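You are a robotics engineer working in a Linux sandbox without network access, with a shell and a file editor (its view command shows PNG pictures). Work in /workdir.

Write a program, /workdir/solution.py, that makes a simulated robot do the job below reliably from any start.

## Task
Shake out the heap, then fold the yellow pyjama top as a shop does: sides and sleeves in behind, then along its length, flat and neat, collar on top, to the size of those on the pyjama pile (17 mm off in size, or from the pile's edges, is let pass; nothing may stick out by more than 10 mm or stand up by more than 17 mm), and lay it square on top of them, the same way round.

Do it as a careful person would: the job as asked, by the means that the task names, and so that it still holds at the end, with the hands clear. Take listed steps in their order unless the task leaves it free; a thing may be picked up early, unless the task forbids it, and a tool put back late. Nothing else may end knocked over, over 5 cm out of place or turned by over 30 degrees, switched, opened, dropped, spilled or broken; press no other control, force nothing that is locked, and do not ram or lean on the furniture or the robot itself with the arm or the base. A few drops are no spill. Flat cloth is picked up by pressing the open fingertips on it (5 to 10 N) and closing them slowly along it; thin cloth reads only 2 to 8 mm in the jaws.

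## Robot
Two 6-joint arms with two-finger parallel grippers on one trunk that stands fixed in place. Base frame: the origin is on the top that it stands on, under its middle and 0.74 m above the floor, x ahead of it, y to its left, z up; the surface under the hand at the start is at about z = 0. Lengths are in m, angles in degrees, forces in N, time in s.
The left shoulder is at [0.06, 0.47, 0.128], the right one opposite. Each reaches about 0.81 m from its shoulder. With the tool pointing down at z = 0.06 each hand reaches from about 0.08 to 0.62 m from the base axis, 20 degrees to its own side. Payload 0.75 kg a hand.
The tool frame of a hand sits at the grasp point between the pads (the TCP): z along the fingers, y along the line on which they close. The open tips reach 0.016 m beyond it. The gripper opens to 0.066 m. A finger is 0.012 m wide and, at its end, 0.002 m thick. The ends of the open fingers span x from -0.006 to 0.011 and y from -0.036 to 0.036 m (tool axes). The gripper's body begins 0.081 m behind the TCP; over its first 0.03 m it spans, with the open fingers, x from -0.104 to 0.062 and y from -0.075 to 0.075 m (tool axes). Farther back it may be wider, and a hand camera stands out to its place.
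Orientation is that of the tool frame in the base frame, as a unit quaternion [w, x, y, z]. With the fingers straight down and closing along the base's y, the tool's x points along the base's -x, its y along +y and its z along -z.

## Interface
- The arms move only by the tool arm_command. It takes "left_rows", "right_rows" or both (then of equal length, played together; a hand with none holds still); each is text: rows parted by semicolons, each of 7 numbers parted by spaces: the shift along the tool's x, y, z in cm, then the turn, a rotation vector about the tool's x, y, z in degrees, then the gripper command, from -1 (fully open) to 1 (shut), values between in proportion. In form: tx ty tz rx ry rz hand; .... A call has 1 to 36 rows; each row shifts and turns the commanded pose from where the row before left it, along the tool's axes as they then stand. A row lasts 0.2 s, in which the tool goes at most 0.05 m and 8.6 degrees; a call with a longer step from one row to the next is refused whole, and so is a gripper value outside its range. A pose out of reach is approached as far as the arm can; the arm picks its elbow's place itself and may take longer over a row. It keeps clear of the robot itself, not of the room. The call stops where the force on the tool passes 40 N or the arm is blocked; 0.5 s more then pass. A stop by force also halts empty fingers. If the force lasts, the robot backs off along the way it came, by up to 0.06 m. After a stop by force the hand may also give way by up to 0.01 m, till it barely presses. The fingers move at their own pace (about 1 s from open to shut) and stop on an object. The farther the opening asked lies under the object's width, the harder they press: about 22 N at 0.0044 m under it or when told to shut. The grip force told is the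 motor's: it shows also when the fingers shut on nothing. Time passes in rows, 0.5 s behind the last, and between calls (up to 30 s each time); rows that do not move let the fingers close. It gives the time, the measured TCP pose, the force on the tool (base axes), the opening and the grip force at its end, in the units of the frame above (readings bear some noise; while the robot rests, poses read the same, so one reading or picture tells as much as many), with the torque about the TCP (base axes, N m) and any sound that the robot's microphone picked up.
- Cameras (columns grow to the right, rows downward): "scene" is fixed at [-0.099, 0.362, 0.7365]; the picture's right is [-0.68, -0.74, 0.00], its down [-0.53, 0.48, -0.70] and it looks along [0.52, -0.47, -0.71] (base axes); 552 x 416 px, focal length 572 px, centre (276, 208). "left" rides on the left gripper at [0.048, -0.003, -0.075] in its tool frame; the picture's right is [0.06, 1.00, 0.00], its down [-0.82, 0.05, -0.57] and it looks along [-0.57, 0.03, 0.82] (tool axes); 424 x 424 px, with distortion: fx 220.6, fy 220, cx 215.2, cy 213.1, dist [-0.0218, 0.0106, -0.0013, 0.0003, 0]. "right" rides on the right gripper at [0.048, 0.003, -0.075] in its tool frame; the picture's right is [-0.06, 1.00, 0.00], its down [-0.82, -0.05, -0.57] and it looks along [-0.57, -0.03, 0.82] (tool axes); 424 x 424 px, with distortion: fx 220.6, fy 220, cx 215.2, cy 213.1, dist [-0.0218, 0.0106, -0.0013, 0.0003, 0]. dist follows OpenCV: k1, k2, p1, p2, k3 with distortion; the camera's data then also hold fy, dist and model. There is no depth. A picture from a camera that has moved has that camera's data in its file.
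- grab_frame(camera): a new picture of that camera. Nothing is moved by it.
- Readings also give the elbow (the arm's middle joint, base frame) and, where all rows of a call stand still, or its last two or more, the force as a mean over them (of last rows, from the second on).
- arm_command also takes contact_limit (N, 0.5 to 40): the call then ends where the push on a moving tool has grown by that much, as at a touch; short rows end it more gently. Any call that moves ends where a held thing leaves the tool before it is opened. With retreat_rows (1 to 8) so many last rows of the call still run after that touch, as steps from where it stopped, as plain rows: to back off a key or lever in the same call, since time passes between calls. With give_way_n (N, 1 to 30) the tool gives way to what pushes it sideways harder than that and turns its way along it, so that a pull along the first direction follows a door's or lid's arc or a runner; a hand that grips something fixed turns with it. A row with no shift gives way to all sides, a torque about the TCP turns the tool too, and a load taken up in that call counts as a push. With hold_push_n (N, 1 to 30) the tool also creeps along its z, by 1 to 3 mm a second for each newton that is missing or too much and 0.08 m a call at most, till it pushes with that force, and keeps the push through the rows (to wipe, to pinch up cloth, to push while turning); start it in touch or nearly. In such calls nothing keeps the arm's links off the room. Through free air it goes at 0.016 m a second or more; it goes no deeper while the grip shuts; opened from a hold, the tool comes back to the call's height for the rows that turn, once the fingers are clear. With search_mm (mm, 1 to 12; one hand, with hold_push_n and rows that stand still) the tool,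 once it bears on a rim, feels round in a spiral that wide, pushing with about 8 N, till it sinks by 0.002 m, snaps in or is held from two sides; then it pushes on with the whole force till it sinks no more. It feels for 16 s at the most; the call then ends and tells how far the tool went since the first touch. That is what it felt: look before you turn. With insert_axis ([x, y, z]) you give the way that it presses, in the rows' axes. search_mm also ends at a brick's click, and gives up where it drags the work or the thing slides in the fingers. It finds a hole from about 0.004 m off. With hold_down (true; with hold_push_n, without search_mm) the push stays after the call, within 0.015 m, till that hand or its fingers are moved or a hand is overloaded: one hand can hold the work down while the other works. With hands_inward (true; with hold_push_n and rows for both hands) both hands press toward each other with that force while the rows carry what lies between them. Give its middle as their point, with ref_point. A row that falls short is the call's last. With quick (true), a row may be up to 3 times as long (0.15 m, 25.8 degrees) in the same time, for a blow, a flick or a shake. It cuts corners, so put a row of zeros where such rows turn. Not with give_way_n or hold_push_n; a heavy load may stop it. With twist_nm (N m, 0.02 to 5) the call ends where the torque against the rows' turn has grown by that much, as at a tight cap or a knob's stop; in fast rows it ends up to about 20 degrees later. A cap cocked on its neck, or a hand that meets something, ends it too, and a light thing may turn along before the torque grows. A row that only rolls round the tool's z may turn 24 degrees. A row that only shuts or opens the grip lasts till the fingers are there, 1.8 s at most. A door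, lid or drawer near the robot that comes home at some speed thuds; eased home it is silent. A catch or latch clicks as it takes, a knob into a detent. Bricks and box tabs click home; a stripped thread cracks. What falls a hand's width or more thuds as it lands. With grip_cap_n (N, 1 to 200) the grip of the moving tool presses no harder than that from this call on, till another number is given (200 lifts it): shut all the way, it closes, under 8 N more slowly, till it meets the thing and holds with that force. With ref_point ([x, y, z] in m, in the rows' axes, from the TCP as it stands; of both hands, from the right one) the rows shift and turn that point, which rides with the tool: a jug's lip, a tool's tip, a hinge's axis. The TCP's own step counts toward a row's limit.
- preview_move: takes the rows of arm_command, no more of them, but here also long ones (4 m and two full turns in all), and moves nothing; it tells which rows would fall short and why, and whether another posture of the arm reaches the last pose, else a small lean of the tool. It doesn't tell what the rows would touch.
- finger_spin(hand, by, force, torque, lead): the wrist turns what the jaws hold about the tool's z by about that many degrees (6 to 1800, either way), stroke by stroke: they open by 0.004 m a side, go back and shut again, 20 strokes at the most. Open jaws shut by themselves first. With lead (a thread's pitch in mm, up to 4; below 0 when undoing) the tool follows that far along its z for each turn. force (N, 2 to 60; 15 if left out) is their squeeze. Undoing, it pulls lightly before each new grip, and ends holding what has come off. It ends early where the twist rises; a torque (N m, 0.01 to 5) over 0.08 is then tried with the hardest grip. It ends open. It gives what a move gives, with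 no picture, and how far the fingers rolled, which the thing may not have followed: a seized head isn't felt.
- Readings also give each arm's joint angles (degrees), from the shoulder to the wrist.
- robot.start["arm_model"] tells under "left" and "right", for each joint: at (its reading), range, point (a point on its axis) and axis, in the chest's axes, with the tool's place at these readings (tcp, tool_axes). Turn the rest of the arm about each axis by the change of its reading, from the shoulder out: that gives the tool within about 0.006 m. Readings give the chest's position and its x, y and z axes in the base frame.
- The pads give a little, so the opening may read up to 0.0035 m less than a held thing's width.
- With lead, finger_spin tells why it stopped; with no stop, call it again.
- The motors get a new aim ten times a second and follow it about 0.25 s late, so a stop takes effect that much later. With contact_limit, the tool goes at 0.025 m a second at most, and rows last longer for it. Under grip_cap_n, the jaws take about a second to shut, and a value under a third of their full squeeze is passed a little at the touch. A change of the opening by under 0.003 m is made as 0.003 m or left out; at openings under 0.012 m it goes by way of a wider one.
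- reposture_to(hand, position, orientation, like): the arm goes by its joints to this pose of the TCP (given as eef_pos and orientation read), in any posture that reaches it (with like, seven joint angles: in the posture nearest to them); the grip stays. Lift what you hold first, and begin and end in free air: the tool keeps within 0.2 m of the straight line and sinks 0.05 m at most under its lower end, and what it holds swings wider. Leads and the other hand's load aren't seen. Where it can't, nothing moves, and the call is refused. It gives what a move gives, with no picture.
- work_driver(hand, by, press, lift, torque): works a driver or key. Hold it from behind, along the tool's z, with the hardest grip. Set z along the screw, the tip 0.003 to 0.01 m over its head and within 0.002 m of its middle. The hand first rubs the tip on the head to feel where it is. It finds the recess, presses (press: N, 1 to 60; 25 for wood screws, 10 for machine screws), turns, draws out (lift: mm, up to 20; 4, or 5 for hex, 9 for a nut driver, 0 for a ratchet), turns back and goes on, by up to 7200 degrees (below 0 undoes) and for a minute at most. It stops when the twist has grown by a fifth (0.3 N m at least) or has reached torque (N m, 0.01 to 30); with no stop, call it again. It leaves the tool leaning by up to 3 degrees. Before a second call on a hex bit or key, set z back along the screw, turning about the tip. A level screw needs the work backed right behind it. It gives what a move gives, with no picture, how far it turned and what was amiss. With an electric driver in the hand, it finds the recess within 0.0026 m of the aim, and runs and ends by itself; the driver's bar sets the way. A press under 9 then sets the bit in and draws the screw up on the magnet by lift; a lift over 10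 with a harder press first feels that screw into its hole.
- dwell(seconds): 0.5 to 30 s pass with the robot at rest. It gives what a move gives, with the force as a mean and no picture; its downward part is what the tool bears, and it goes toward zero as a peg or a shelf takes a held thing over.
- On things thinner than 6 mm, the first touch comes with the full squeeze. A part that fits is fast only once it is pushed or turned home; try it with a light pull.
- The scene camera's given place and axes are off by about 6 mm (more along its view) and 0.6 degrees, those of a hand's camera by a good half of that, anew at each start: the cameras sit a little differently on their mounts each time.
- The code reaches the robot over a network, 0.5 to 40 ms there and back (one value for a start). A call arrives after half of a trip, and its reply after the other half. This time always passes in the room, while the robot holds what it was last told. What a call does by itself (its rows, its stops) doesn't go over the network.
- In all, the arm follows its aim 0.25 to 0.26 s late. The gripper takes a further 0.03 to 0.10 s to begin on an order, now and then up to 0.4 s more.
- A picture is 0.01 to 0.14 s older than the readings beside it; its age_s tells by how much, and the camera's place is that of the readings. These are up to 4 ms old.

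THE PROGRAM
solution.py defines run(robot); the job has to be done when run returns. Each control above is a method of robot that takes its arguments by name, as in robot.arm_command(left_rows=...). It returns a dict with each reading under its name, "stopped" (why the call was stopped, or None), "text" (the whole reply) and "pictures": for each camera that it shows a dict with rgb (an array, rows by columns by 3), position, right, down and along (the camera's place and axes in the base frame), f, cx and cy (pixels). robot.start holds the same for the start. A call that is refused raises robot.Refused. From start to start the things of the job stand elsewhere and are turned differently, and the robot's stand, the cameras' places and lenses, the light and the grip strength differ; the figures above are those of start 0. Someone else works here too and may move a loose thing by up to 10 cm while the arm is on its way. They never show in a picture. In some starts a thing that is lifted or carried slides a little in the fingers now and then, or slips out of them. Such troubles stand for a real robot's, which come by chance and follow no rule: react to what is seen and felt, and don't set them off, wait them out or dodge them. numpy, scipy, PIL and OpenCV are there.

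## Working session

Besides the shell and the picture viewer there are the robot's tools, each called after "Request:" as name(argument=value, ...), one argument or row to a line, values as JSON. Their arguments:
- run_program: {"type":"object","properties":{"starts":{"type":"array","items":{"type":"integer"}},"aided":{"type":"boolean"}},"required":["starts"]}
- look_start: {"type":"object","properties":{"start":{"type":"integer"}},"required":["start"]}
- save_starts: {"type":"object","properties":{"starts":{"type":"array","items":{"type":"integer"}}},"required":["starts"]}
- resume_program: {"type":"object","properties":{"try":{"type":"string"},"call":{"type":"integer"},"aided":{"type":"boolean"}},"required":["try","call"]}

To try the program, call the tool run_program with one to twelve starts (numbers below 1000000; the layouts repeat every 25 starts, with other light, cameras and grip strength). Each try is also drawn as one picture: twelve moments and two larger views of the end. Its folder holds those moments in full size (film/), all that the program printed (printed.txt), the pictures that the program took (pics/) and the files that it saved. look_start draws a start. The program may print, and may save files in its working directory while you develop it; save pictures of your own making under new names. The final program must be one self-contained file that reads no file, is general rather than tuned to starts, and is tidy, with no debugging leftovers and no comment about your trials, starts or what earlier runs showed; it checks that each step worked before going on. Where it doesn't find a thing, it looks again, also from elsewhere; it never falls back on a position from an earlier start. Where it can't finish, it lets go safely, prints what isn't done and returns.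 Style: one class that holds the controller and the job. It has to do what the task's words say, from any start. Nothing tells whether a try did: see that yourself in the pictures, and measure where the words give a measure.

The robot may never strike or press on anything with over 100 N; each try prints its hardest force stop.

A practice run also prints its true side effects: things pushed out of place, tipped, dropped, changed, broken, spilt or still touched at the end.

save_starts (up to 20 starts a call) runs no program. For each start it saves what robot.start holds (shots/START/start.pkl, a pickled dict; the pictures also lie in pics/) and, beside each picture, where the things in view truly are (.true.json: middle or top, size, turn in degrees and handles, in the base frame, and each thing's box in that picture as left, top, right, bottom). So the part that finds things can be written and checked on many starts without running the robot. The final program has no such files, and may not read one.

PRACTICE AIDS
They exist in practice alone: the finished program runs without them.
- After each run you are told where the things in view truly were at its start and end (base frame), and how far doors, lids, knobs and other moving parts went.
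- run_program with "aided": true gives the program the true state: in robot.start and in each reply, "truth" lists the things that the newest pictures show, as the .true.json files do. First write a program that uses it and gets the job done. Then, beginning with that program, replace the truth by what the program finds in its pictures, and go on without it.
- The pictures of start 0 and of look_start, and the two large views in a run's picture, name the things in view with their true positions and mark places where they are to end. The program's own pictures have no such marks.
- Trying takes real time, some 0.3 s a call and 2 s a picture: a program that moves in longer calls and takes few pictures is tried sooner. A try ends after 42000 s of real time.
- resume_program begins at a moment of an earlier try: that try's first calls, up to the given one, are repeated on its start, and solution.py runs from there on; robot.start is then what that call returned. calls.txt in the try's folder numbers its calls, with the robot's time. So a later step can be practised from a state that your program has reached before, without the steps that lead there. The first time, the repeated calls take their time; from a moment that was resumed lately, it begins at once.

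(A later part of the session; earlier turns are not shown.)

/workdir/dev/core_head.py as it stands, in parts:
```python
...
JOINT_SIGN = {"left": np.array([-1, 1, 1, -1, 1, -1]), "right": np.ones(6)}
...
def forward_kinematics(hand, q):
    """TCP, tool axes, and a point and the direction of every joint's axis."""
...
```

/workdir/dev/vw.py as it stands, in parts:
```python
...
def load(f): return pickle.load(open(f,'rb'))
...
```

View /workdir/runs/008_start0/film.png

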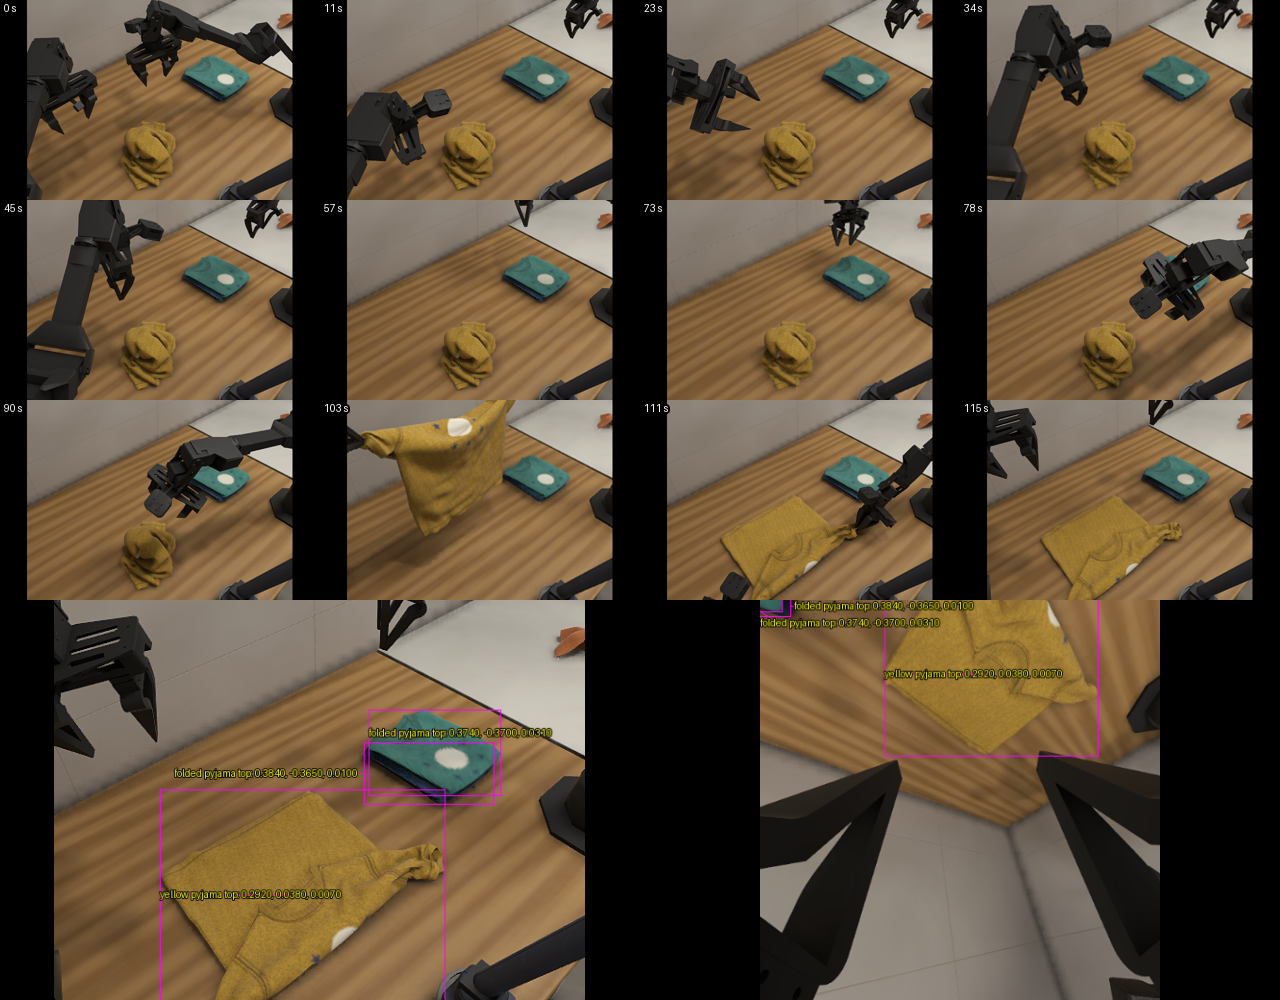

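View /workdir/start0/pics/000_scene.png

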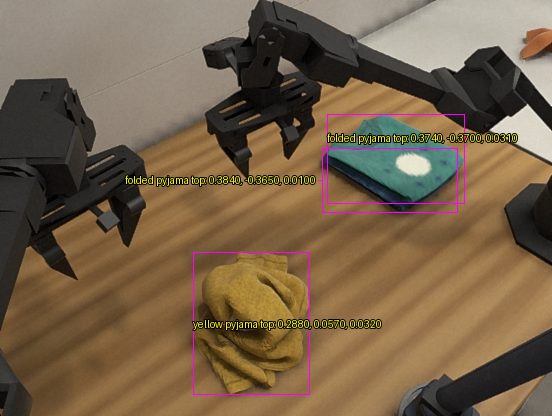

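```bash
cd /workdir; ls runs/008_start0 runs/008_start0/film; cat runs/008_start0/printed.txt | cut -c1-420; cat shots/0/pics/*scene.true.json; for s in 1 2 4 5 7 8 10 11; do echo == $s; grep -A3 STOP runs/008_start$s/printed.txt | cut -c1-400; done
```

```text
runs/008_start0:
calls.txt
film
film.png
pics
printed.txt
s001_left_cal.pkl
s002_left_cal.pkl
s003_left_cal.pkl
s004_left_cal.pkl
s005_scene_cal.pkl
s006_left_cal.pkl
s007_left_cal.pkl
s008_left_cal.pkl
s009_left_cal.pkl
s010_scene_cal.pkl
s011_left_cal.pkl
s012_left_cal.pkl
s013_left_cal.pkl
s014_left_cal.pkl
s015_scene_cal.pkl
s016_left_cal.pkl
s017_left_cal.pkl
s018_left_cal.pkl
s019_left_cal.pkl
s020_scene_cal.pkl
s021_right_cal.pkl
s022_right_cal.pkl
s023_right_cal.pkl
s024_right_cal.pkl
s025_scene_cal.pkl
s026_right_cal.pkl
s027_right_cal.pkl
s028_right_cal.pkl
s029_right_cal.pkl
s030_scene_cal.pkl
s031_right_cal.pkl
s032_right_cal.pkl
s033_right_cal.pkl
s034_right_cal.pkl
s035_scene_cal.pkl
s036_right_cal.pkl
s037_right_cal.pkl
s038_right_cal.pkl
s039_right_cal.pkl
s040_scene_cal.pkl
s041_left_p0.pkl
s042_right_p0.pkl
s043_left_p1.pkl
s044_right_p1.pkl
s045_scene_up.pkl
s046_scene_shaken.pkl
s047_left_shaken.pkl
s048_right_shaken.pkl
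s049_scene_down.pkl
s050_left_laid.pkl
s051_right_laid.pkl
s052_scene_laid.pkl
solution.py

runs/008_start0/film:
00_0s.png
01_11s.png
02_23s.png
03_34s.png
04_45s.png
05_57s.png
06_73s.png
07_78s.png
08_90s.png
09_103s.png
10_111s.png
11_115s.png
STOP stopped in row 8 (left hand): the arm was blocked (upper arm on something outside); the commanded pose is now the measured one
T 147.01591634750366 92.9
[96.5] pressed | l p=[0.2329, 0.1346, 0.0181] e=[5.6, -6.5, 16.6] er=[-1.5, -1.4, -0.0] F=[-0.7, 1.7, 14.7] gap=0.0488 | r p=[0.3557, -0.0275, 0.0248] e=[5.7, 5.5, 22.8] er=[2.1, -1.1, 0.1] F=[0.8, -0.6, 20.4] gap=0.0389 None
[99.9] closed | l p=[0.2354, 0.133, 0.0178] e=[8.1, -8.1, 18.3] er=[-2.1, -1.8, -0.2] F=[1.7, 2.2, 19.4] gap=0.0037 | r p=[0.3529, -0.0235, 0.0242] e=[2.9, 9.5, 24.2] er=[2.5, -1.3, 0.2] F=[-2.0, 1.2, 17.3] gap=0.0033 None
[103.3] up | l p=[0.3266, 0.2447, 0.4818] e=[-3.4, -0.3, 1.8] er=[0.5, -0.4, -0.7] F=[-2.1, -0.1, -3.8] gap=0.0035 | r p=[0.3377, -0.1858, 0.4704] e=[7.7, -0.8, -9.6] er=[-0.2, 1.1, -0.2] F=[-0.9, 0.7, -3.7] gap=0.0031 None
[105.5] shaken | l p=[0.3252, 0.2455, 0.4626] e=[-4.8, 0.5, 2.6] er=[0.1, -0.0, -0.2] F=[-2.7, 0.1, -4.0] gap=0.0035 | r p=[0.3318, -0.1924, 0.4619] e=[1.8, -7.4, 1.9] er=[0.7, 0.1, -0.2] F=[-3.5, -0.3, -4.6] gap=0.0031 None
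[110.5] laid | l p=[0.2045, 0.2624, 0.042] e=[4.5, -2.6, 7.0] er=[-0.1, -0.5, -0.6] F=[1.9, -1.2, 0.8] gap=0.0035 | r p=[0.2063, -0.162, 0.0429] e=[6.3, 3.0, 7.9] er=[1.4, -0.7, 0.2] F=[0.9, 0.4, 0.6] gap=0.0031 None



                                                                                                                                                                                                                                                                                                                                                                                                                                    
0 toward 0.43 real 745
{"time_s": 0.0, "things": [{"name": "yellow pyjama top", "centre": [0.288, 0.057, 0.032], "corners": [[0.187, 0.108, 0.004], [0.336, -0.06, 0.008], [0.386, 0.013, 0.002], [0.217, 0.157, 0.004]], "top_z": 0.111, "own_corners": [[0.209, 0.053, 0.001], [0.281, 0.062, 0.001], [0.337, -0.041, 0.001], [0.233, 0.134, 0.001]], "lies_open": 0.2, "neck": [0.372, 0.035, 0.005], "box": [193, 252, 309, 394]}, {"name": "folded pyjama top", "centre": [0.374, -0.37, 0.031], "size": [0.189, 0.229, 0.021], "yaw": -88.0, "tilt": 0, "foot_top_z": [0.021, 0.042], "box": [327, 114, 464, 203]}, {"name": "folded pyjama top", "centre": [0.384, -0.365, 0.01], "size": [0.189, 0.229, 0.021], "yaw": -91.0, "tilt": 0, "foot_top_z": [-0.002, 0.022], "box": [322, 148, 457, 212]}]}== 1
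STOP stopped in row 2 (left hand): the arm was blocked (upper arm on something outside); the commanded pose is now the measured one
T 141.89582586288452 86.7
STOP stopped in row 15 (left hand): the force on the tool passed its limit at 52 N (the readings are from after the stop); the commanded pose is now the measured one
[90.6] pressed | l p=[0.2328, 0.1366, 0.0177] e=[0.0, 0.0, 0.0] er=[0.0, 0.0, 0.0] F=[-1.8, 2.6, 8.0] gap=0.0491 | r p=[0.3546, -0.0265, 0.0207] e=[0.0, 0.0, 0.0] er=[0.0, 0.0, 0.0] F=[-0.1, -1.6, 4.5] gap=0.04 stopped in row 15 (left hand): the force on the tool passed its limit at 52 N (the readings are from after the stop); the commanded pose is now the measured one
[91.8] closed | l p=[0.2376, 0.1308, 0.0179] e=[10.3, -10.3, 23.4] er=[-3.3, -2.2, 0.2] F=[2.9, 1.0, 20.0] gap=0.0052 | r p=[0.3525, -0.0255, 0.0195] e=[2.5, 7.5, 24.5] er=[2.3, -1.2, -0.1] F=[0.3, 2.3, 19.0] gap=0.0029 None
[95.2] up | l p=[0.3292, 0.2564, 0.4753] e=[-0.8, 1.4, -4.7] er=[-0.1, 0.4, -0.3] F=[-2.5, -1.9, -3.5] gap=0.0036 | r p=[0.3328, -0.1934, 0.4737] e=[2.8, 1.6, -6.3] er=[-0.3, 1.3, 0.1] F=[-0.5, 2.5, -2.1] gap=0.0026 None
--
STOP stopped in row 6 (left hand): the arm was blocked (upper arm on something outside); the commanded pose is now the measured one
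[99.1] laid | l p=[0.2022, 0.2706, 0.425] e=[0.0, 0.0, 0.0] er=[0.0, 0.0, 0.0] F=[1.1, 0.5, -4.5] gap=0.0036 | r p=[0.1904, -0.1766, 0.426] e=[0.0, 0.0, 0.0] er=[0.0, 0.0, 0.0] F=[-1.7, -1.1, -3.4] gap=0.0026 stopped in row 6 (left hand): the arm was blocked (upper arm on something outside); the commanded pose is now the measured one


== 2
STOP stopped in row 15 (left hand): the arm was blocked (upper arm on something outside); the commanded pose is now the measured one
STOP stopped in row 3 (left hand): the arm was blocked (upper arm on something outside); the commanded pose is now the measured one
T 129.80222630500793 81.9
[87.3] pressed | l p=[0.2245, 0.1182, 0.0212] e=[4.5, -11.8, 19.2] er=[-2.3, -1.6, -0.5] F=[-2.7, 3.6, 24.9] gap=0.0394 | r p=[0.3481, -0.0411, 0.0182] e=[5.4, 3.0, 16.7] er=[1.8, -0.5, -1.0] F=[-0.5, -2.4, 19.1] gap=0.0513 None
[95.0] closed | l p=[0.2275, 0.1148, 0.0223] e=[7.5, -15.2, 22.3] er=[-3.3, -2.2, -0.5] F=[3.3, -3.8, 23.8] gap=0.0075 | r p=[0.3448, -0.0373, 0.0177] e=[2.1, 6.8, 18.2] er=[2.2, -0.9, -0.3] F=[-1.7, -0.9, 16.4] gap=0.0036 None
--
STOP stopped in row 6 (left hand): the arm was blocked (upper arm on something outside); the commanded pose is now the measured one
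[102.8] laid | l p=[0.2139, 0.2893, 0.4062] e=[0.0, 0.0, 0.0] er=[0.0, 0.0, 0.0] F=[-0.2, -1.9, -3.1] gap=0.0051 | r p=[0.1876, -0.1881, 0.4225] e=[0.0, 0.0, 0.0] er=[0.0, 0.0, 0.0] F=[-0.8, 0.8, -4.1] gap=0.0032 stopped in row 6 (left hand): the arm was blocked (upper arm on something outside); the commanded pose is now the measured one


== 4
STOP stopped in row 2 (left hand): the force on the tool passed its limit at 52 N (the readings are from after the stop); the commanded pose is now the measured one
[6.4] probe -0.014 | l p=[0.2523, 0.267, 0.0184] e=[0.0, 0.0, 0.0] er=[0.0, 0.0, 0.0] F=[0.5, 1.2, 7.4] gap=0.0658 | r p=[0.1612, -0.1461, 0.0179] e=[0.0, 0.0, 0.0] er=[0.0, 0.0, 0.0] F=[0.0, -3.1, 8.0] gap=0.0656 stopped in row 2 (left hand): the force on the tool passed its limit at 52 N (the readings are from after the stop); the commanded pose is now the measured one
STOP stopped in row 2 (left hand): the force on the tool passed its limit at 54 N (the readings are from after the stop); the commanded pose is now the measured one
[7.4] probe -0.021 | l p=[0.2524, 0.2667, 0.0183] e=[0.0, 0.0, 0.0] er=[0.0, 0.0, 0.0] F=[-0.5, 2.1, 7.8] gap=0.0658 | r p=[0.1613, -0.1461, 0.0178] e=[0.0, 0.0, 0.0] er=[0.0, 0.0, 0.0] F=[0.3, -3.1, 9.6] gap=0.0655 stopped in row 2 (left hand): the force on the tool passed its limit at 54 N (the readings are from after the stop); the commanded pose is now the measured one
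STOP stopped in row 2 (left hand): the force on the tool passed its limit at 61 N (the readings are from after the stop); the commanded pose is now the measured one
[8.4] probe -0.028 | l p=[0.2528, 0.2663, 0.0183] e=[0.0, 0.0, 0.0] er=[0.0, 0.0, 0.0] F=[1.4, 0.8, 6.4] gap=0.0657 | r p=[0.1614, -0.1458, 0.0179] e=[0.0, 0.0, 0.0] er=[0.0, 0.0, 0.0] F=[0.7, -1.3, 9.1] gap=0.0656 stopped in row 2 (left hand): the force on the tool passed its limit at 61 N (the readings are from after the stop); the commanded pose is now the measured one
[14.1] probe | l p=[0.5815, 0.202, 0.0407] e=[1.5, 2.0, 4.7] er=[-0.7, 0.4, 0.5] F=[1.2, -0.8, 1.6] gap=0.066 | r p=[0.5793, -0.1022, 0.0365] e=[-0.7, -2.2, 0.5] er=[0.4, 0.5, -0.4] F=[0.9, 0.9, 1.8] gap=0.066 None
[15.0] probe 0.0 | l p=[0.5813, 0.2017, 0.0221] e=[1.3, 1.7, 6.1] er=[-0.8, 0.3, 0.4] F=[-1.4, -0.1, 7.5] gap=0.0659 | r p=[0.5796, -0.1019, 0.0212] e=[-0.4, -1.9, 5.2] er=[0.4, 0.2, -0.4] F=[-3.2, -2.5, 6.1] gap=0.0659 None
--
STOP stopped in row 15 (left hand): the force on the tool passed its limit at 49 N (the readings are from after the stop); the commanded pose is now the measured one
[24.5] pressed | l p=[0.2315, 0.1385, 0.0222] e=[0.0, 0.0, 0.0] er=[0.0, 0.0, 0.0] F=[-1.0, 0.6, 0.2] gap=0.0596 | r p=[0.3525, -0.0296, 0.0189] e=[0.0, 0.0, 0.0] er=[0.0, 0.0, 0.0] F=[-0.9, -1.0, 3.9] gap=0.04 stopped in row 15 (left hand): the force on the tool passed its limit at 49 N (the readings are from after the stop); the commanded pose is now the measured one
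STOP stopped in row 2 (left hand): the force on the tool passed its limit at 63 N (the readings are from after the stop); the commanded pose is now the measured one
[25.6] closed | l p=[0.2265, 0.1361, 0.0219] e=[0.0, 0.0, 0.0] er=[0.0, 0.0, 0.0] F=[2.4, 0.5, 8.3] gap=0.009 | r p=[0.3508, -0.0284, 0.0186] e=[0.0, 0.0, 0.0] er=[0.0, 0.0, 0.0] F=[-0.8, -1.0, 6.5] gap=0.0025 stopped in row 2 (left hand): the force on the tool passed its limit at 63 N (the readings are from after the stop); the commanded pose is now the measured one
[29.0] up | l p=[0.3303, 0.2509, 0.4788] e=[0.3, 5.9, -1.2] er=[-0.1, 0.3, 0.4] F=[-3.7, -0.2, -4.0] gap=0.0039 | r p=[0.3335, -0.1888, 0.478] e=[3.5, -3.8, -2.0] er=[0.1, 0.6, 0.0] F=[-0.7, -0.2, -3.1] gap=0.0024 None
[31.2] shaken | l p=[0.332, 0.2524, 0.4636] e=[2.0, 7.4, 3.6] er=[-0.4, 0.5, 0.4] F=[-2.9, 0.5, -4.1] gap=0.0039 | r p=[0.3299, -0.189, 0.4624] e=[-0.1, -4.0, 2.4] er=[0.6, 0.0, -0.2] F=[-2.3, -0.4, -4.7] gap=0.0024 None
STOP stopped in row 6 (left hand): the arm was blocked (upper arm on something outside); the commanded pose is now the measured one
[32.8] laid | l p=[0.2021, 0.2628, 0.424] e=[0.0, 0.0, 0.0] er=[0.0, 0.0, 0.0] F=[0.3, 1.3, -3.4] gap=0.0039 | r p=[0.1896, -0.1707, 0.4259] e=[0.0, 0.0, 0.0] er=[0.0, 0.0, 0.0] F=[-1.7, -1.6, -3.5] gap=0.0024 stopped in row 6 (left hand): the arm was blocked (upper arm on something outside); the commanded pose is now the measured one


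== 5
STOP stopped in row 3 (left hand): the arm was blocked (upper arm on something outside); the commanded pose is now the measured one
STOP stopped in row 3 (left hand): the arm was blocked; the commanded pose is now the measured one
STOP stopped in row 2 (left hand): the arm was blocked (upper arm on something outside); the commanded pose is now the measured one
STOP stopped in row 3 (left hand): the arm was blocked (upper arm on something outside); the commanded pose is now the measured one
STOP stopped in row 2 (left hand): the force on the tool passed its limit at 40 N (the readings are from after the stop); the commanded pose is now the measured one
T 131.27313232421875 80.8
[85.8] pressed | l p=[0.2232, 0.1232, 0.0165] e=[3.2, -6.8, 19.5] er=[-2.0, -0.9, 0.4] F=[-1.7, 3.4, 23.1] gap=0.0391 | r p=[0.3509, -0.0381, 0.0219] e=[8.2, 6.0, 25.4] er=[2.4, -1.0, -1.0] F=[-0.6, -4.0, 24.0] gap=0.0502 None
STOP stopped in row 3 (left hand): the held thing left the tool; the commanded pose is now the measured one
[87.8] closed | l p=[0.2259, 0.12, 0.0168] e=[0.0, 0.0, 0.0] er=[0.0, 0.0, 0.0] F=[-1.1, 0.0, 6.2] gap=0.0205 | r p=[0.3467, -0.0342, 0.0217] e=[0.0, 0.0, 0.0] er=[0.0, 0.0, 0.0] F=[0.7, 0.4, 4.6] gap=0.0236 stopped in row 3 (left hand): the held thing left the tool; the commanded pose is now the measured one
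[91.7] up | l p=[0.3295, 0.2599, 0.4782] e=[-0.5, 4.9, -1.8] er=[-0.4, -0.1, 0.0] F=[-2.3, -0.4, -4.0] gap=0.0034 | r p=[0.3316, -0.1965, 0.4707] e=[1.6, -1.5, -9.3] er=[-0.5, 0.9, 0.1] F=[0.4, 0.4, -2.9] gap=0.0046 None
[93.8] shaken | l p=[0.3323, 0.2592, 0.4621] e=[2.3, 4.2, 2.1] er=[-0.6, 0.2, 0.1] F=[-2.6, -0.7, -4.8] gap=0.0034 | r p=[0.3269, -0.1984, 0.4645] e=[-3.1, -3.4, 4.5] er=[0.5, -0.3, -0.1] F=[-3.2, 0.0, -4.2] gap=0.0046 None
STOP stopped in row 6 (left hand): the arm was blocked (upper arm on something outside); the commanded pose is now the measured one
[95.5] laid | l p=[0.1962, 0.2725, 0.4214] e=[0.0, 0.0, 0.0] er=[0.0, 0.0, 0.0] F=[-0.9, -0.1, -2.4] gap=0.0034 | r p=[0.1867, -0.1764, 0.4258] e=[0.0, 0.0, 0.0] er=[0.0, 0.0, 0.0] F=[-1.1, -1.7, -4.3] gap=0.0046 stopped in row 6 (left hand): the arm was blocked (upper arm on something outside); the commanded pose is now the measured one


== 7
STOP stopped in row 16 (left hand): the force on the tool passed its limit at 63 N (the readings are from after the stop); the commanded pose is now the measured one
[3.9] pressed | l p=[0.228, 0.1402, 0.0202] e=[0.0, 0.0, 0.0] er=[0.0, 0.0, 0.0] F=[-3.0, 4.3, 9.9] gap=0.0477 | r p=[0.3521, -0.0307, 0.0204] e=[0.0, 0.0, 0.0] er=[0.0, 0.0, 0.0] F=[0.5, 0.3, 5.7] gap=0.0401 stopped in row 16 (left hand): the force on the tool passed its limit at 63 N (the readings are from after the stop); the commanded pose is now the measured one
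STOP stopped in row 2 (left hand): the force on the tool passed its limit at 47 N (the readings are from after the stop); the commanded pose is now the measured one
[5.1] closed | l p=[0.2334, 0.1365, 0.0207] e=[0.0, 0.0, 0.0] er=[0.0, 0.0, 0.0] F=[2.3, -0.5, 3.9] gap=0.004 | r p=[0.3511, -0.0282, 0.0199] e=[0.0, 0.0, 0.0] er=[0.0, 0.0, 0.0] F=[2.8, 3.6, 6.0] gap=0.0034 stopped in row 2 (left hand): the force on the tool passed its limit at 47 N (the readings are from after the stop); the commanded pose is now the measured one
[8.5] up | l p=[0.3296, 0.2575, 0.4768] e=[-0.4, 2.5, -3.2] er=[0.3, 0.5, -0.3] F=[-2.1, 0.1, -4.5] gap=0.0038 | r p=[0.331, -0.1992, 0.4746] e=[1.0, -4.2, -5.4] er=[0.1, 0.9, -0.2] F=[-0.9, 1.2, -2.4] gap=0.0032 None
[10.6] shaken | l p=[0.3247, 0.2562, 0.4617] e=[-5.3, 1.2, 1.7] er=[0.2, 0.7, -0.1] F=[-2.0, -0.4, -2.1] gap=0.0038 | r p=[0.327, -0.1948, 0.46] e=[-3.0, 0.2, 0.0] er=[0.6, -0.1, -0.1] F=[-3.2, -0.7, -3.6] gap=0.0032 None
STOP stopped in row 6 (left hand): the arm was blocked (upper arm on something outside); the commanded pose is now the measured one
[12.2] laid | l p=[0.1962, 0.2712, 0.4241] e=[0.0, 0.0, 0.0] er=[0.0, 0.0, 0.0] F=[0.0, 0.4, -1.5] gap=0.0038 | r p=[0.1886, -0.1784, 0.4228] e=[0.0, 0.0, 0.0] er=[0.0, 0.0, 0.0] F=[-1.4, -1.9, -3.3] gap=0.0032 stopped in row 6 (left hand): the arm was blocked (upper arm on something outside); the commanded pose is now the measured one


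== 8
STOP stopped in row 2 (left hand): the force on the tool passed its limit at 45 N (the readings are from after the stop); the commanded pose is now the measured one
[6.4] probe -0.014 | l p=[0.2534, 0.2657, 0.0166] e=[0.0, 0.0, 0.0] er=[0.0, 0.0, 0.0] F=[-1.2, 1.9, 9.4] gap=0.0659 | r p=[0.161, -0.1465, 0.0191] e=[0.0, 0.0, 0.0] er=[0.0, 0.0, 0.0] F=[-1.1, -1.9, 9.9] gap=0.0659 stopped in row 2 (left hand): the force on the tool passed its limit at 45 N (the readings are from after the stop); the commanded pose is now the measured one
STOP stopped in row 2 (left hand): the force on the tool passed its limit at 55 N (the readings are from after the stop); the commanded pose is now the measured one
[7.4] probe -0.021 | l p=[0.2534, 0.2656, 0.0167] e=[0.0, 0.0, 0.0] er=[0.0, 0.0, 0.0] F=[0.0, 0.6, 0.0] gap=0.0659 | r p=[0.1611, -0.1465, 0.0193] e=[0.0, 0.0, 0.0] er=[0.0, 0.0, 0.0] F=[-0.3, -1.7, 8.9] gap=0.0659 stopped in row 2 (left hand): the force on the tool passed its limit at 55 N (the readings are from after the stop); the commanded pose is now the measured one
STOP stopped in row 2 (left hand): the force on the tool passed its limit at 50 N (the readings are from after the stop); the commanded pose is now the measured one
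[8.8] probe -0.028 | l p=[0.2537, 0.265, 0.0169] e=[0.0, 0.0, 0.0] er=[0.0, 0.0, 0.0] F=[0.4, 0.8, 6.6] gap=0.0659 | r p=[0.1615, -0.146, 0.0195] e=[0.0, 0.0, 0.0] er=[0.0, 0.0, 0.0] F=[0.1, 1.0, 2.1] gap=0.0659 stopped in row 2 (left hand): the force on the tool passed its limit at 50 N (the readings are from after the stop); the commanded pose is now the measured one
[14.4] probe | l p=[0.5799, 0.2025, 0.0429] e=[-0.1, 2.5, 6.9] er=[-0.2, 0.2, 0.1] F=[1.1, -0.2, 1.0] gap=0.0659 | r p=[0.5786, -0.0961, 0.0402] e=[-1.4, 3.9, 4.2] er=[0.3, 0.2, 0.3] F=[1.5, 1.3, 0.8] gap=0.0659 None
[15.3] probe 0.0 | l p=[0.5803, 0.2024, 0.0236] e=[0.3, 2.4, 7.6] er=[-0.2, 0.2, 0.1] F=[0.5, -0.7, 2.0] gap=0.0659 | r p=[0.578, -0.0963, 0.0208] e=[-2.0, 3.7, 4.8] er=[0.3, 0.2, 0.3] F=[-0.5, -0.3, 3.5] gap=0.0659 None
--
STOP stopped in row 5 (left hand): the arm was blocked (upper arm on something outside); the commanded pose is now the measured one
[40.9] laid | l p=[0.2042, 0.2608, 0.4262] e=[0.0, 0.0, 0.0] er=[0.0, 0.0, 0.0] F=[-1.0, -0.2, -2.7] gap=0.0023 | r p=[0.1944, -0.1659, 0.4232] e=[0.0, 0.0, 0.0] er=[0.0, 0.0, 0.0] F=[-0.7, -2.1, -2.9] gap=0.0031 stopped in row 5 (left hand): the arm was blocked (upper arm on something outside); the commanded pose is now the measured one


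== 10
STOP stopped in row 6 (left hand): the arm was blocked (upper arm on something outside); the commanded pose is now the measured one
[12.8] laid | l p=[0.1883, 0.2825, 0.4217] e=[0.0, 0.0, 0.0] er=[0.0, 0.0, 0.0] F=[0.4, 2.0, -1.9] gap=0.0042 | r p=[0.1808, -0.187, 0.4206] e=[0.0, 0.0, 0.0] er=[0.0, 0.0, 0.0] F=[-1.9, -0.4, -3.8] gap=0.0029 stopped in row 6 (left hand): the arm was blocked (upper arm on something outside); the commanded pose is now the measured one


== 11
STOP stopped in row 5 (left hand): the arm was blocked (upper arm on something outside); the commanded pose is now the measured one
[20.8] laid | l p=[0.2084, 0.2717, 0.4257] e=[0.0, 0.0, 0.0] er=[0.0, 0.0, 0.0] F=[-1.0, 1.1, -2.5] gap=0.0036 | r p=[0.1972, -0.1788, 0.426] e=[0.0, 0.0, 0.0] er=[0.0, 0.0, 0.0] F=[-1.0, -1.7, -3.1] gap=0.0039 stopped in row 5 (left hand): the arm was blocked (upper arm on something outside); the commanded pose is now the measured one
```

```bash
cd /workdir; cat > /tmp/wall.py <<'E'
import sys,glob,pickle,numpy as np
sys.path.insert(0,'/workdir/dev')
exec(open('/workdir/dev/core_head.py').read())
rows=[]
for f in sorted(glob.glob('/workdir/runs/008_start*/s*.pkl')):
    d=pickle.load(open(f,'rb')); r=d['read']
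    j=np.array(r['left_joint angles'])[[0,1,3,4,5,6]]*JOINT_SIGN['left']
    st=r.get('stopped')
    p,R,pts,ax=forward_kinematics('left',j)
    v=0.47+0.3*np.sin(np.radians(j[1]))*np.sin(np.radians(j[0]))
    rows.append((round(v,3),bool(st and 'blocked' in st),tuple(j[:3].round(0)),tuple(pts[2].round(3)),tuple(r['left_elbow']),f[14:]))
seen=set()
for r in sorted(rows,reverse=True):
    if r[:3] in seen: continue
    seen.add(r[:3])
    if r[0]>0.51 or r[1]: print(r[0],r[1],[float(x) for x in r[2]],[float(x) for x in r[3]],r[4],r[5])
E
python3 /tmp/wall.py; head -c 1500 runs/008_start1/calls.txt
```

```text
0.599 True [-72.0, -27.0, 110.0] [0.035, 0.548, 0.423] (0.035, 0.5481, 0.4231) 008_start2/s008_left_cal.pkl
0.594 True [-66.0, -27.0, 110.0] [0.027, 0.545, 0.423] (0.0268, 0.5449, 0.4231) 008_start2/s010_scene_cal.pkl
0.578 False [-75.0, -22.0, 84.0] [0.046, 0.524, 0.429] (0.0452, 0.5241, 0.4289) 008_start0/s007_left_cal.pkl
0.57 True [-33.0, -38.0, 94.0] [-0.055, 0.544, 0.402] (-0.0558, 0.5441, 0.4011) 008_start10/s009_scene_down.pkl
0.57 True [-37.0, -34.0, 91.0] [-0.035, 0.541, 0.41] (-0.0349, 0.541, 0.41) 008_start4/s009_scene_down.pkl
0.568 True [-33.0, -36.0, 93.0] [-0.047, 0.541, 0.405] (-0.0478, 0.541, 0.4049) 008_start5/s049_scene_down.pkl
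0.568 True [-34.0, -35.0, 92.0] [-0.042, 0.54, 0.407] (-0.0429, 0.5411, 0.407) 008_start7/s009_scene_down.pkl
0.568 True [-36.0, -34.0, 91.0] [-0.034, 0.539, 0.411] (-0.0349, 0.5388, 0.411) 008_start8/s009_scene_down.pkl
0.567 True [-37.0, -32.0, 96.0] [-0.028, 0.537, 0.413] (-0.028, 0.537, 0.413) 008_start1/s015_scene_cal.pkl
0.564 True [-32.0, -36.0, 116.0] [-0.049, 0.538, 0.406] (-0.0491, 0.539, 0.4058) 008_start0/s018_left_cal.pkl
0.564 True [-33.0, -35.0, 92.0] [-0.042, 0.537, 0.409] (-0.0429, 0.5371, 0.4081) 008_start1/s049_scene_down.pkl
0.561 True [-21.0, -57.0, 144.0] [-0.145, 0.549, 0.341] (-0.1461, 0.5491, 0.34) 008_start5/s006_left_cal.pkl
0.561 True [-22.0, -54.0, 141.0] [-0.133, 0.548, 0.352] (-0.133, 0.5479, 0.3521) 008_start5/s008_left_cal.pkl
0.561 True [-22.0, -54.0, 139.0] [-0.132, 0.548, 0.353] (-0.132, 0.5482, 0.353) 008_start5/s010_scene_cal.pkl
0.56 True [-22.0, -54.0, 141.0] [-0.133, 0.547, 0.352] (-0.1331, 0.547, 0.352) 008_start5/s007_left_cal.pkl
0.56 False [-22.0, -52.0, 137.0] [-0.126, 0.546, 0.359] (-0.1258, 0.5458, 0.3591) 008_start5/s011_left_cal.pkl
0.56 False [-87.0, -17.0, 116.0] [0.058, 0.502, 0.432] (0.0579, 0.5029, 0.4318) 008_start2/s011_left_cal.pkl
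0.559 True [-31.0, -35.0, 92.0] [-0.043, 0.533, 0.409] (-0.044, 0.5329, 0.4091) 008_start11/s009_scene_down.pkl
0.559 False [-68.0, -19.0, 99.0] [0.045, 0.506, 0.431] (0.0451, 0.5061, 0.4309) 008_start5/s015_scene_cal.pkl
0.555 True [-29.0, -36.0, 95.0] [-0.051, 0.531, 0.406] (-0.052, 0.531, 0.4063) 008_start2/s049_scene_down.pkl
0.554 False [-35.0, -29.0, 93.0] [-0.016, 0.523, 0.419] (-0.0161, 0.5241, 0.419) 008_start1/s013_left_cal.pkl
0.54 False [-33.0, -25.0, 125.0] [-0.001, 0.51, 0.425] (-0.002, 0.5099, 0.4251) 008_start0/s013_left_cal.pkl
0.533 False [-36.0, -21.0, 101.0] [0.018, 0.5, 0.43] (0.018, 0.4999, 0.429) 008_start0/s001_left_cal.pkl
0.531 False [-37.0, -20.0, 162.0] [0.023, 0.498, 0.43] (0.0229, 0.4979, 0.4299) 008_start0/s049_scene_down.pkl
0.53 False [-47.0, -16.0, 111.0] [0.043, 0.488, 0.433] (0.0431, 0.488, 0.433) 008_start0/s005_scene_cal.pkl
0.529 False [-22.0, -32.0, 101.0] [-0.038, 0.51, 0.415] (-0.0379, 0.51, 0.4151) 008_start0/s002_left_cal.pkl
0.528 False [-33.0, -21.0, 164.0] [0.018, 0.497, 0.43] (0.018, 0.497, 0.4299) 008_start3/s009_scene_down.pkl
0.527 False [-33.0, -20.0, 163.0] [0.02, 0.496, 0.43] (0.0201, 0.4959, 0.4299) 008_start9/s009_scene_down.pkl
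0.525 False [-12.0, -60.0, 150.0] [-0.163, 0.519, 0.331] (-0.1641, 0.519, 0.3308) 008_start5/s005_scene_cal.pkl
0.525 False [-23.0, -28.0, 86.0] [-0.022, 0.504, 0.421] (-0.022, 0.505, 0.4208) 008_start0/s008_left_cal.pkl
0.525 False [-30.0, -22.0, 165.0] [0.012, 0.497, 0.429] (0.0122, 0.498, 0.4289) 008_start6/s009_scene_down.pkl
0.518 False [-33.0, -17.0, 98.0] [0.035, 0.486, 0.432] (0.0339, 0.4871, 0.4321) 008_start1/s008_left_cal.pkl
0.518 False [-70.0, -10.0, 84.0] [0.063, 0.462, 0.434] (0.063, 0.4629, 0.434) 008_start1/s011_left_cal.pkl
0.512 False [-18.0, -26.0, 105.0] [-0.015, 0.495, 0.423] (-0.0159, 0.495, 0.4231) 008_start1/s018_left_cal.pkl
1 2.3 s arm_command
2 6.2 s arm_command
3 6.3 s grab_frame
4 9.0 s arm_command
5 9.1 s grab_frame
6 11.2 s arm_command
7 11.2 s grab_frame
8 13.0 s arm_command
9 13.0 s grab_frame
10 13.1 s grab_frame
11 15.0 s arm_command
12 15.0 s grab_frame
13 17.6 s arm_command
14 17.6 s grab_frame
15 20.6 s arm_command
16 20.6 s grab_frame
17 24.6 s arm_command
18 24.6 s grab_frame
19 24.6 s grab_frame
20 26.4 s arm_command
21 26.4 s grab_frame
22 29.0 s arm_command
23 29.0 s grab_frame
24 30.8 s arm_command
25 30.8 s grab_frame
26 31.9 s arm_command
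27 31.9 s grab_frame
28 31.9 s grab_frame
29 34.3 s arm_command
30 34.3 s grab_frame
31 37.2 s arm_command
32 37.2 s grab_frame
33 39.4 s arm_command
34 39.4 s grab_frame
35 41.6 s arm_command
36 41.6 s grab_frame
37 41.6 s grab_frame
38 43.2 s arm_command
39 44.7 s arm_command
40 44.8 s grab_frame
41 47.3 s arm_command
42 47.4 s grab_frame
43 49.5 s arm_command
44 49.5 s grab_frame
45 51.1 s arm_command
46 51.1 s grab_frame
47 51.1 s grab_frame
48 53.6 s arm_command
49 53.6 s grab_frame
50 57.6 s arm_command
51 57.6 s grab_frame
52 60.2 s arm_command
53 60.2 s grab_frame
54 62.5 s arm_command
55 62.6 s grab_frame
56 62.6 s grab_frame
57 64.4 s arm_command
58 64.4 s grab_frame
59 68.4 s arm_command
60 68.4 s grab_frame
61 71.0 s arm_command
62 71.0 s grab_frame
63 73.5 s arm_command
64 73.6 s grab_frame
65 73.6 s grab_frame
66 75.8 s arm_command
67 75.8 s grab_frame
68 79.0 s arm_command
69 79.0 s grab_frame
70 81.9 s arm_command
71 82.0 s g
```

```bash
cd /workdir; cut -c1-700 runs/004_start0/printed.txt | head -60; cat dev/e2.py | head -60
```

```text
[0.0] start | l p=[0.3538, 0.2241, 0.2376] e=[0.0, 0.0, 0.0] er=[0.0, 0.0, 0.0] F=[0.8, 0.4, 0.9] gap=0.066 | r p=[0.352, -0.0415, 0.2359] e=[0.0, 0.0, 0.0] er=[0.0, 0.0, 0.0] F=[-0.1, 0.1, 1.0] gap=0.066 None
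['Refused', 'start']
[2.0] view | l p=[0.2218, 0.198, 0.3215] e=[1.8, -2.0, -8.5] er=[1.2, 0.0, 0.4] F=[0.3, -1.0, -2.5] gap=0.066 | r p=[0.3341, -0.2976, 0.3253] e=[4.1, 2.4, -4.7] er=[0.2, 0.4, -0.2] F=[4.0, 1.9, 2.6] gap=0.066 None
1.9313688278198242
time_s: 2.0
left_eef_pos: [0.2218, 0.198, 0.3215]
left_orientation: [-0.084, 0.417, 0.904, 0.046]
left_force: [0.3, -1.0, -2.5]
left_torque: [-0.11, -0.06, 0.03]
left_finger_gap: 0.066
left_gripper_force: 0.0
left_joint angles: [58.5, 1.7, 0.0, 70.6, 1.2, 118.7, 9.4]
left_elbow: [0.096, 0.411, 0.4261]
right_eef_pos: [0.3341, -0.2976, 0.3253]
right_orientation: [-0.091, 0.002, 0.996, 0.002]
right_force: [4.0, 1.9, 2.6]
right_torque: [0.07, -0.14, -0.01]
right_finger_gap: 0.066
right_gripper_force: 0.0
right_joint angles: [28.9, 2.1, 0.0, 69.3, 6.0, 117.6, 31.5]
right_elbow: [0.1219, -0.4362, 0.426]
left joints allow a turn about the tool's z of: [180.0, -160.0]
right joints allow a turn about the tool's z of: [140.0, -200.0]
chest position: [-0.0001, 0.0001, 0.1277]
chest axes: [[1.0, 0.0, 0.0], [0.0, 1.0, 0.0], [0.0, 0.0, 1.0]]
dict_keys(['stopped', 'text', 'time_s', 'left_eef_pos', 'left_orientation', 'left_force', 'left_torque', 'left_finger_gap', 'left_gripper_force', 'left_joint angles', 'left_elbow', 'right_eef_pos', 'right_orientation', 'right_force', 'right_torque', 'right_finger_gap', 'right_gripper_force', 'right_joint angles', 'right_elbow', "left joints allow a turn about the tool's z of", "right joints allow a turn about the tool's z of", 'chest position', 'chest axes', 'truth', 'pictures']) dict_keys([])
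snap 0.6037259101867676
[2.9] zero | l p=[0.2211, 0.1982, 0.3219] e=[1.1, -1.8, -8.1] er=[1.2, 0.1, 0.3] F=[0.9, 0.0, -1.7] gap=0.066 | r p=[0.3339, -0.2988, 0.3257] e=[3.9, 1.2, -4.3] er=[0.4, 0.4, -0.2] F=[4.3, 2.0, 2.3] gap=0.066 None
0.6551012992858887
[3.6] zero | l p=[0.2211, 0.1982, 0.3222] e=[1.1, -1.8, -7.8] er=[1.2, 0.1, 0.2] F=[-0.5, -0.5, -2.3] gap=0.066 | r p=[0.3337, -0.2989, 0.3258] e=[3.7, 1.1, -4.2] er=[0.4, 0.4, -0.2] F=[3.5, 2.5, 1.9] gap=0.066 None
[4.7] pile | l p=[0.221, 0.198, 0.3226] e=[1.0, -2.0, -7.4] er=[1.2, 0.1, 0.2] F=[0.4, -0.7, -0.8] gap=0.066 | r p=[0.3686, -0.3387, 0.3175] e=[-51.4, 41.3, 17.5] er=[0.8, -11.5, -0.1] F=[-5.7, -2.0, -3.6] gap=0.066 None
[6.5] back | l p=[0.2209, 0.1983, 0.3232] e=[0.9, -1.7, -6.8] er=[1.0, 0.1, 0.2] F=[0.7, -0.9, -0.8] gap=0.066 | r p=[0.2791, -0.2584, 0.3252] e=[-50.9, 41.6, -4.8] er=[-0.2, -10.0, -0.3] F=[2.0, 2.7, 3.6] gap=0.066 None
[8.3] above | l p=[0.2869, 0.0612, 0.1615] e=[-1.1, 4.2, 1.5] er=[0.6, -0.2, 0.3] F=[-2.1, 5.4, -1.6] gap=0.066 | r p=[0.2783, -0.2581, 0.3248] e=[-51.7, 41.9, -5.2] er=[-0.2, -10.3, -0.2] F=[1.8, 2.1, 2.9] gap=0.066 None
[9.9] down | l p=[0.2895, 0.0568, 0.068] e=[1.5, -0.2, 8.0] er=[-0.3, -0.7, 0.2] F=[1.1, -0.7, 2.2] gap=0.066 | r p=[0.2782, -0.2581, 0.3248] e=[-51.8, 41.9, -5.2] er=[-0.2, -10.3, -0.1] F=[1.9, 2.5, 1.4] gap=0.066 None
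[19.1] closed | l p=[0.2886, 0.0573, 0.0636] e=[0.6, 0.3, 3.6] er=[-0.2, -0.4, -0.2] F=[0.5, -0.5, 2.0] gap=0.0075 | r p=[0.2777, -0.2585, 0.3252] e=[-52.3, 41.5, -4.8] er=[-0.1, -10.4, -0.1] F=[1.7, 1.8, 1.7] gap=0.066 None
262.4640839099884
[20.9] up | l p=[0.2891, 0.0548, 0.2845] e=[1.1, -2.2, -15.5] er=[2.0, 0.7, -0.1] F=[0.2, 0.4, -2.6] gap=0.0046 | r p=[0.2776, -0.2586, 0.3253] e=[-52.4, 41.4, -4.7] er=[-0.0, -10.5, -0.1] F=[1.3, 2.0, 0.0] gap=0.066 None
46.26037549972534
[24.7] up2 | l p=[0.2837, 0.0584, 0.5498] e=[-4.3, 1.4, -0.2] er=[0.5, -0.1, -0.4] F=[-2.6, 3.7, -5.7] gap=0.0046 | r p=[0.2511, -0.2602, 0.2966] e=[-48.9, 39.8, -3.4] er=[0.2, -11.4, -0.3] F=[-0.7, -1.7, 0.2] gap=0.066 None
time_s: 24.7
left_eef_pos: [0.2837, 0.0584, 0.5498]
left_orientation: [0.492, 0.421, 0.705, -0.29]
left_force: [-2.6, 3.7, -5.7]
left_torque: [-0.04, 0.03, 0.05]
left_finger_gap: 0.0046
left_gripper_force: 21.7
left_joint angles: [61.6, -2.1, 0.0, 53.0, -0.3, 59.5, -0.1]
left_elbow: [0.083, 0.427, 0.43]
right_eef_pos: [0.2511, -0.2602, 0.2966]
right_orientation: [0.619, -0.459, 0.346, 0.535]
right_force: [-0.7, -1.7, 0.2]
right_torque: [-0.09, 0.04, -0.02]
right_finger_gap: 0.066
right_gripper_force: 0.0
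right_joint angles: [6.2, -13.9, 0.0, 147.0, 106.3, 101.7, -144.0]
right_elbow: [0.046, -0.4721, 0.434]
left joints allow a turn about the tool's z of: [170.0, -170.0]
right joints allow a turn about the tool's z of: [320.0, -30.0]
chest position: [-0.0001, 0.0001, 0.1277]
chest axes: [[1.0, 0.0, 0.0], [0.0, 1.0, 0.0], [0.0, 0.0, 1.0]]
def pinch(b, spec, opening=0.05, push=7, slow=4):
    """spec: hand -> (xy, close heading)"""
    Rs = {h: grasp_pose(h, A(*xy, 0.016), ch, (0, 0.1)) for h, (xy, ch) in spec.items()}
    g = gap_cmd(opening)
    tip = {h: A(*xy, 0.0) - 0.016 * Rs[h][:, 2] for h, (xy, ch) in spec.items()}
    b.move({h: (tip[h] + A(0, 0, 0.12), Rs[h], g) for h in spec}, step=0.05, turn=8.5); b.report("above")
    for h in spec: b.snap(h, "above")
    b.move({h: (tip[h] + A(0, 0, 0.012), Rs[h], g) for h in spec}); b.report("near")
    b.move({h: (None, None) for h in spec}, n=5, hold_push_n=push); b.report("pressed"); print(b.last["text"][:600], b.dt)
    for h in spec: b.snap(h, "pressed")
    paths = {h: [(b.cmd[h][0] + b.cmd[h][1][:, 0] * 0.0003 * (i % 2), b.cmd[h][1], g + (1 - g) * min(1, (i + 1) / slow)) for i in range(slow + 3)] for h in spec}
    b.play(paths, hold_push_n=push); b.report("closed"); print(b.dt)
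    for h in spec: b.snap(h, "closed")
    b.move({h: (None, None) for h in spec}); b.report("zero")
    for h in spec: b.cmd[h] = b.pose(h)

def run(robot):
    b = Base(robot); b.report("start"); T0 = time.time()
    key = round(robot.start["left_eef_pos"][0], 4)
    L = (A(0.228, 0.135), 10); Rr = (A(0.352, -0.028), 40)
    if key == 0.3538:
        pinch(b, {"left": L, "right": Rr}, slow=6)
        pl, pr = A(0.33, 0.17, 0.3), A(0.33, -0.12, 0.3)
        b.move({"left": (pl, hold_pose("left", pl, 30)), "right": (pr, hold_pose("right", pr, 30))}); b.report("lift"); b.snap("scene", "lift"); print(truth(b.last))
        pl, pr = A(0.33, 0.25, 0.52), A(0.33, -0.25, 0.52)
        b.move({"left": (pl, hold_pose("left", pl, 40)), "right": (pr, hold_pose("right", pr, 40))}); b.report("lift2"); b.snap("scene", "lift2"); print(truth(b.last))
    elif key == 0.302:
        b.move({"right": (A(0.3, -0.3, 0.25), tool(30, 0))})
        pinch(b, {"left": L}, slow=1)
        pl = A(0.33, 0.17, 0.7)
        b.move({"left": (pl, hold_pose("left", pl)), "right": (A(0.33, -0.25, 0.3), tool(60, 75))}); b.report("lift"); b.snap("scene", "lift"); b.snap("right", "lift"); print(truth(b.last))
    else:
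        b.move({"left": (A(0.3, 0.3, 0.25), tool(-30, 0))})
        pinch(b, {"right": (Rr[0], 130)}, opening=0.035, slow=3)
        pl = A(0.33, -0.17, 0.7)
        b.move({"right": (pl, hold_pose("right", pl)), "left": (A(0.33, 0.25, 0.3), tool(-60, 75))}); b.report("lift"); b.snap("scene", "lift"); b.snap("left", "lift"); print(truth(b.last))
    print("real", time.time() - T0)
```

```bash
cd /workdir; python3 - <<'E'
import json,glob
for s in range(25):
    d=json.load(open(glob.glob(f'shots/{s}/pics/*scene.true.json')[0]))
    P=[]
    for f in glob.glob(f'shots/{s}/pics/*.true.json'):
        for t in json.load(open(f))['things']:
            if 'folded' in t['name'] and t['centre'][2]>0.025: P=(t['centre'],t['yaw'])
    print(s,P)
E
python3 dev/vw.py 3 1 runs/008_start0/s04[6-9]*.pkl runs/008_start0/s05[01]*.pkl
```

```text
0 ([0.374, -0.37, 0.031], -88.0)
1 ([0.317, -0.428, 0.031], -75.0)
2 ([0.385, -0.43, 0.031], -69.0)
3 ([0.266, -0.358, 0.031], -59.0)
4 ([0.457, -0.412, 0.031], -117.0)
5 ([0.359, -0.411, 0.031], -77.0)
6 ([0.373, -0.425, 0.031], -90.0)
7 ([0.347, -0.354, 0.031], -61.0)
8 ([0.44, -0.411, 0.031], -89.0)
9 ([0.285, -0.353, 0.031], -92.0)
10 ([0.398, -0.376, 0.031], -75.0)
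11 ([0.462, -0.45, 0.031], -87.0)
12 ([0.358, -0.369, 0.031], -105.0)
13 ([0.468, -0.336, 0.031], -58.0)
14 ([0.287, -0.399, 0.031], -70.0)
15 ([0.39, -0.343, 0.031], -104.0)
16 ([0.382, -0.382, 0.031], -106.0)
17 ([0.294, -0.362, 0.031], -103.0)
18 ([0.442, -0.394, 0.031], -102.0)
19 ([0.421, -0.375, 0.031], -107.0)
20 ([0.455, -0.344, 0.031], -118.0)
21 ([0.451, -0.42, 0.031], -56.0)
22 ([0.453, -0.348, 0.031], -97.0)
23 ([0.455, -0.416, 0.031], -113.0)
24 ([0.406, -0.387, 0.031], -71.0)
```

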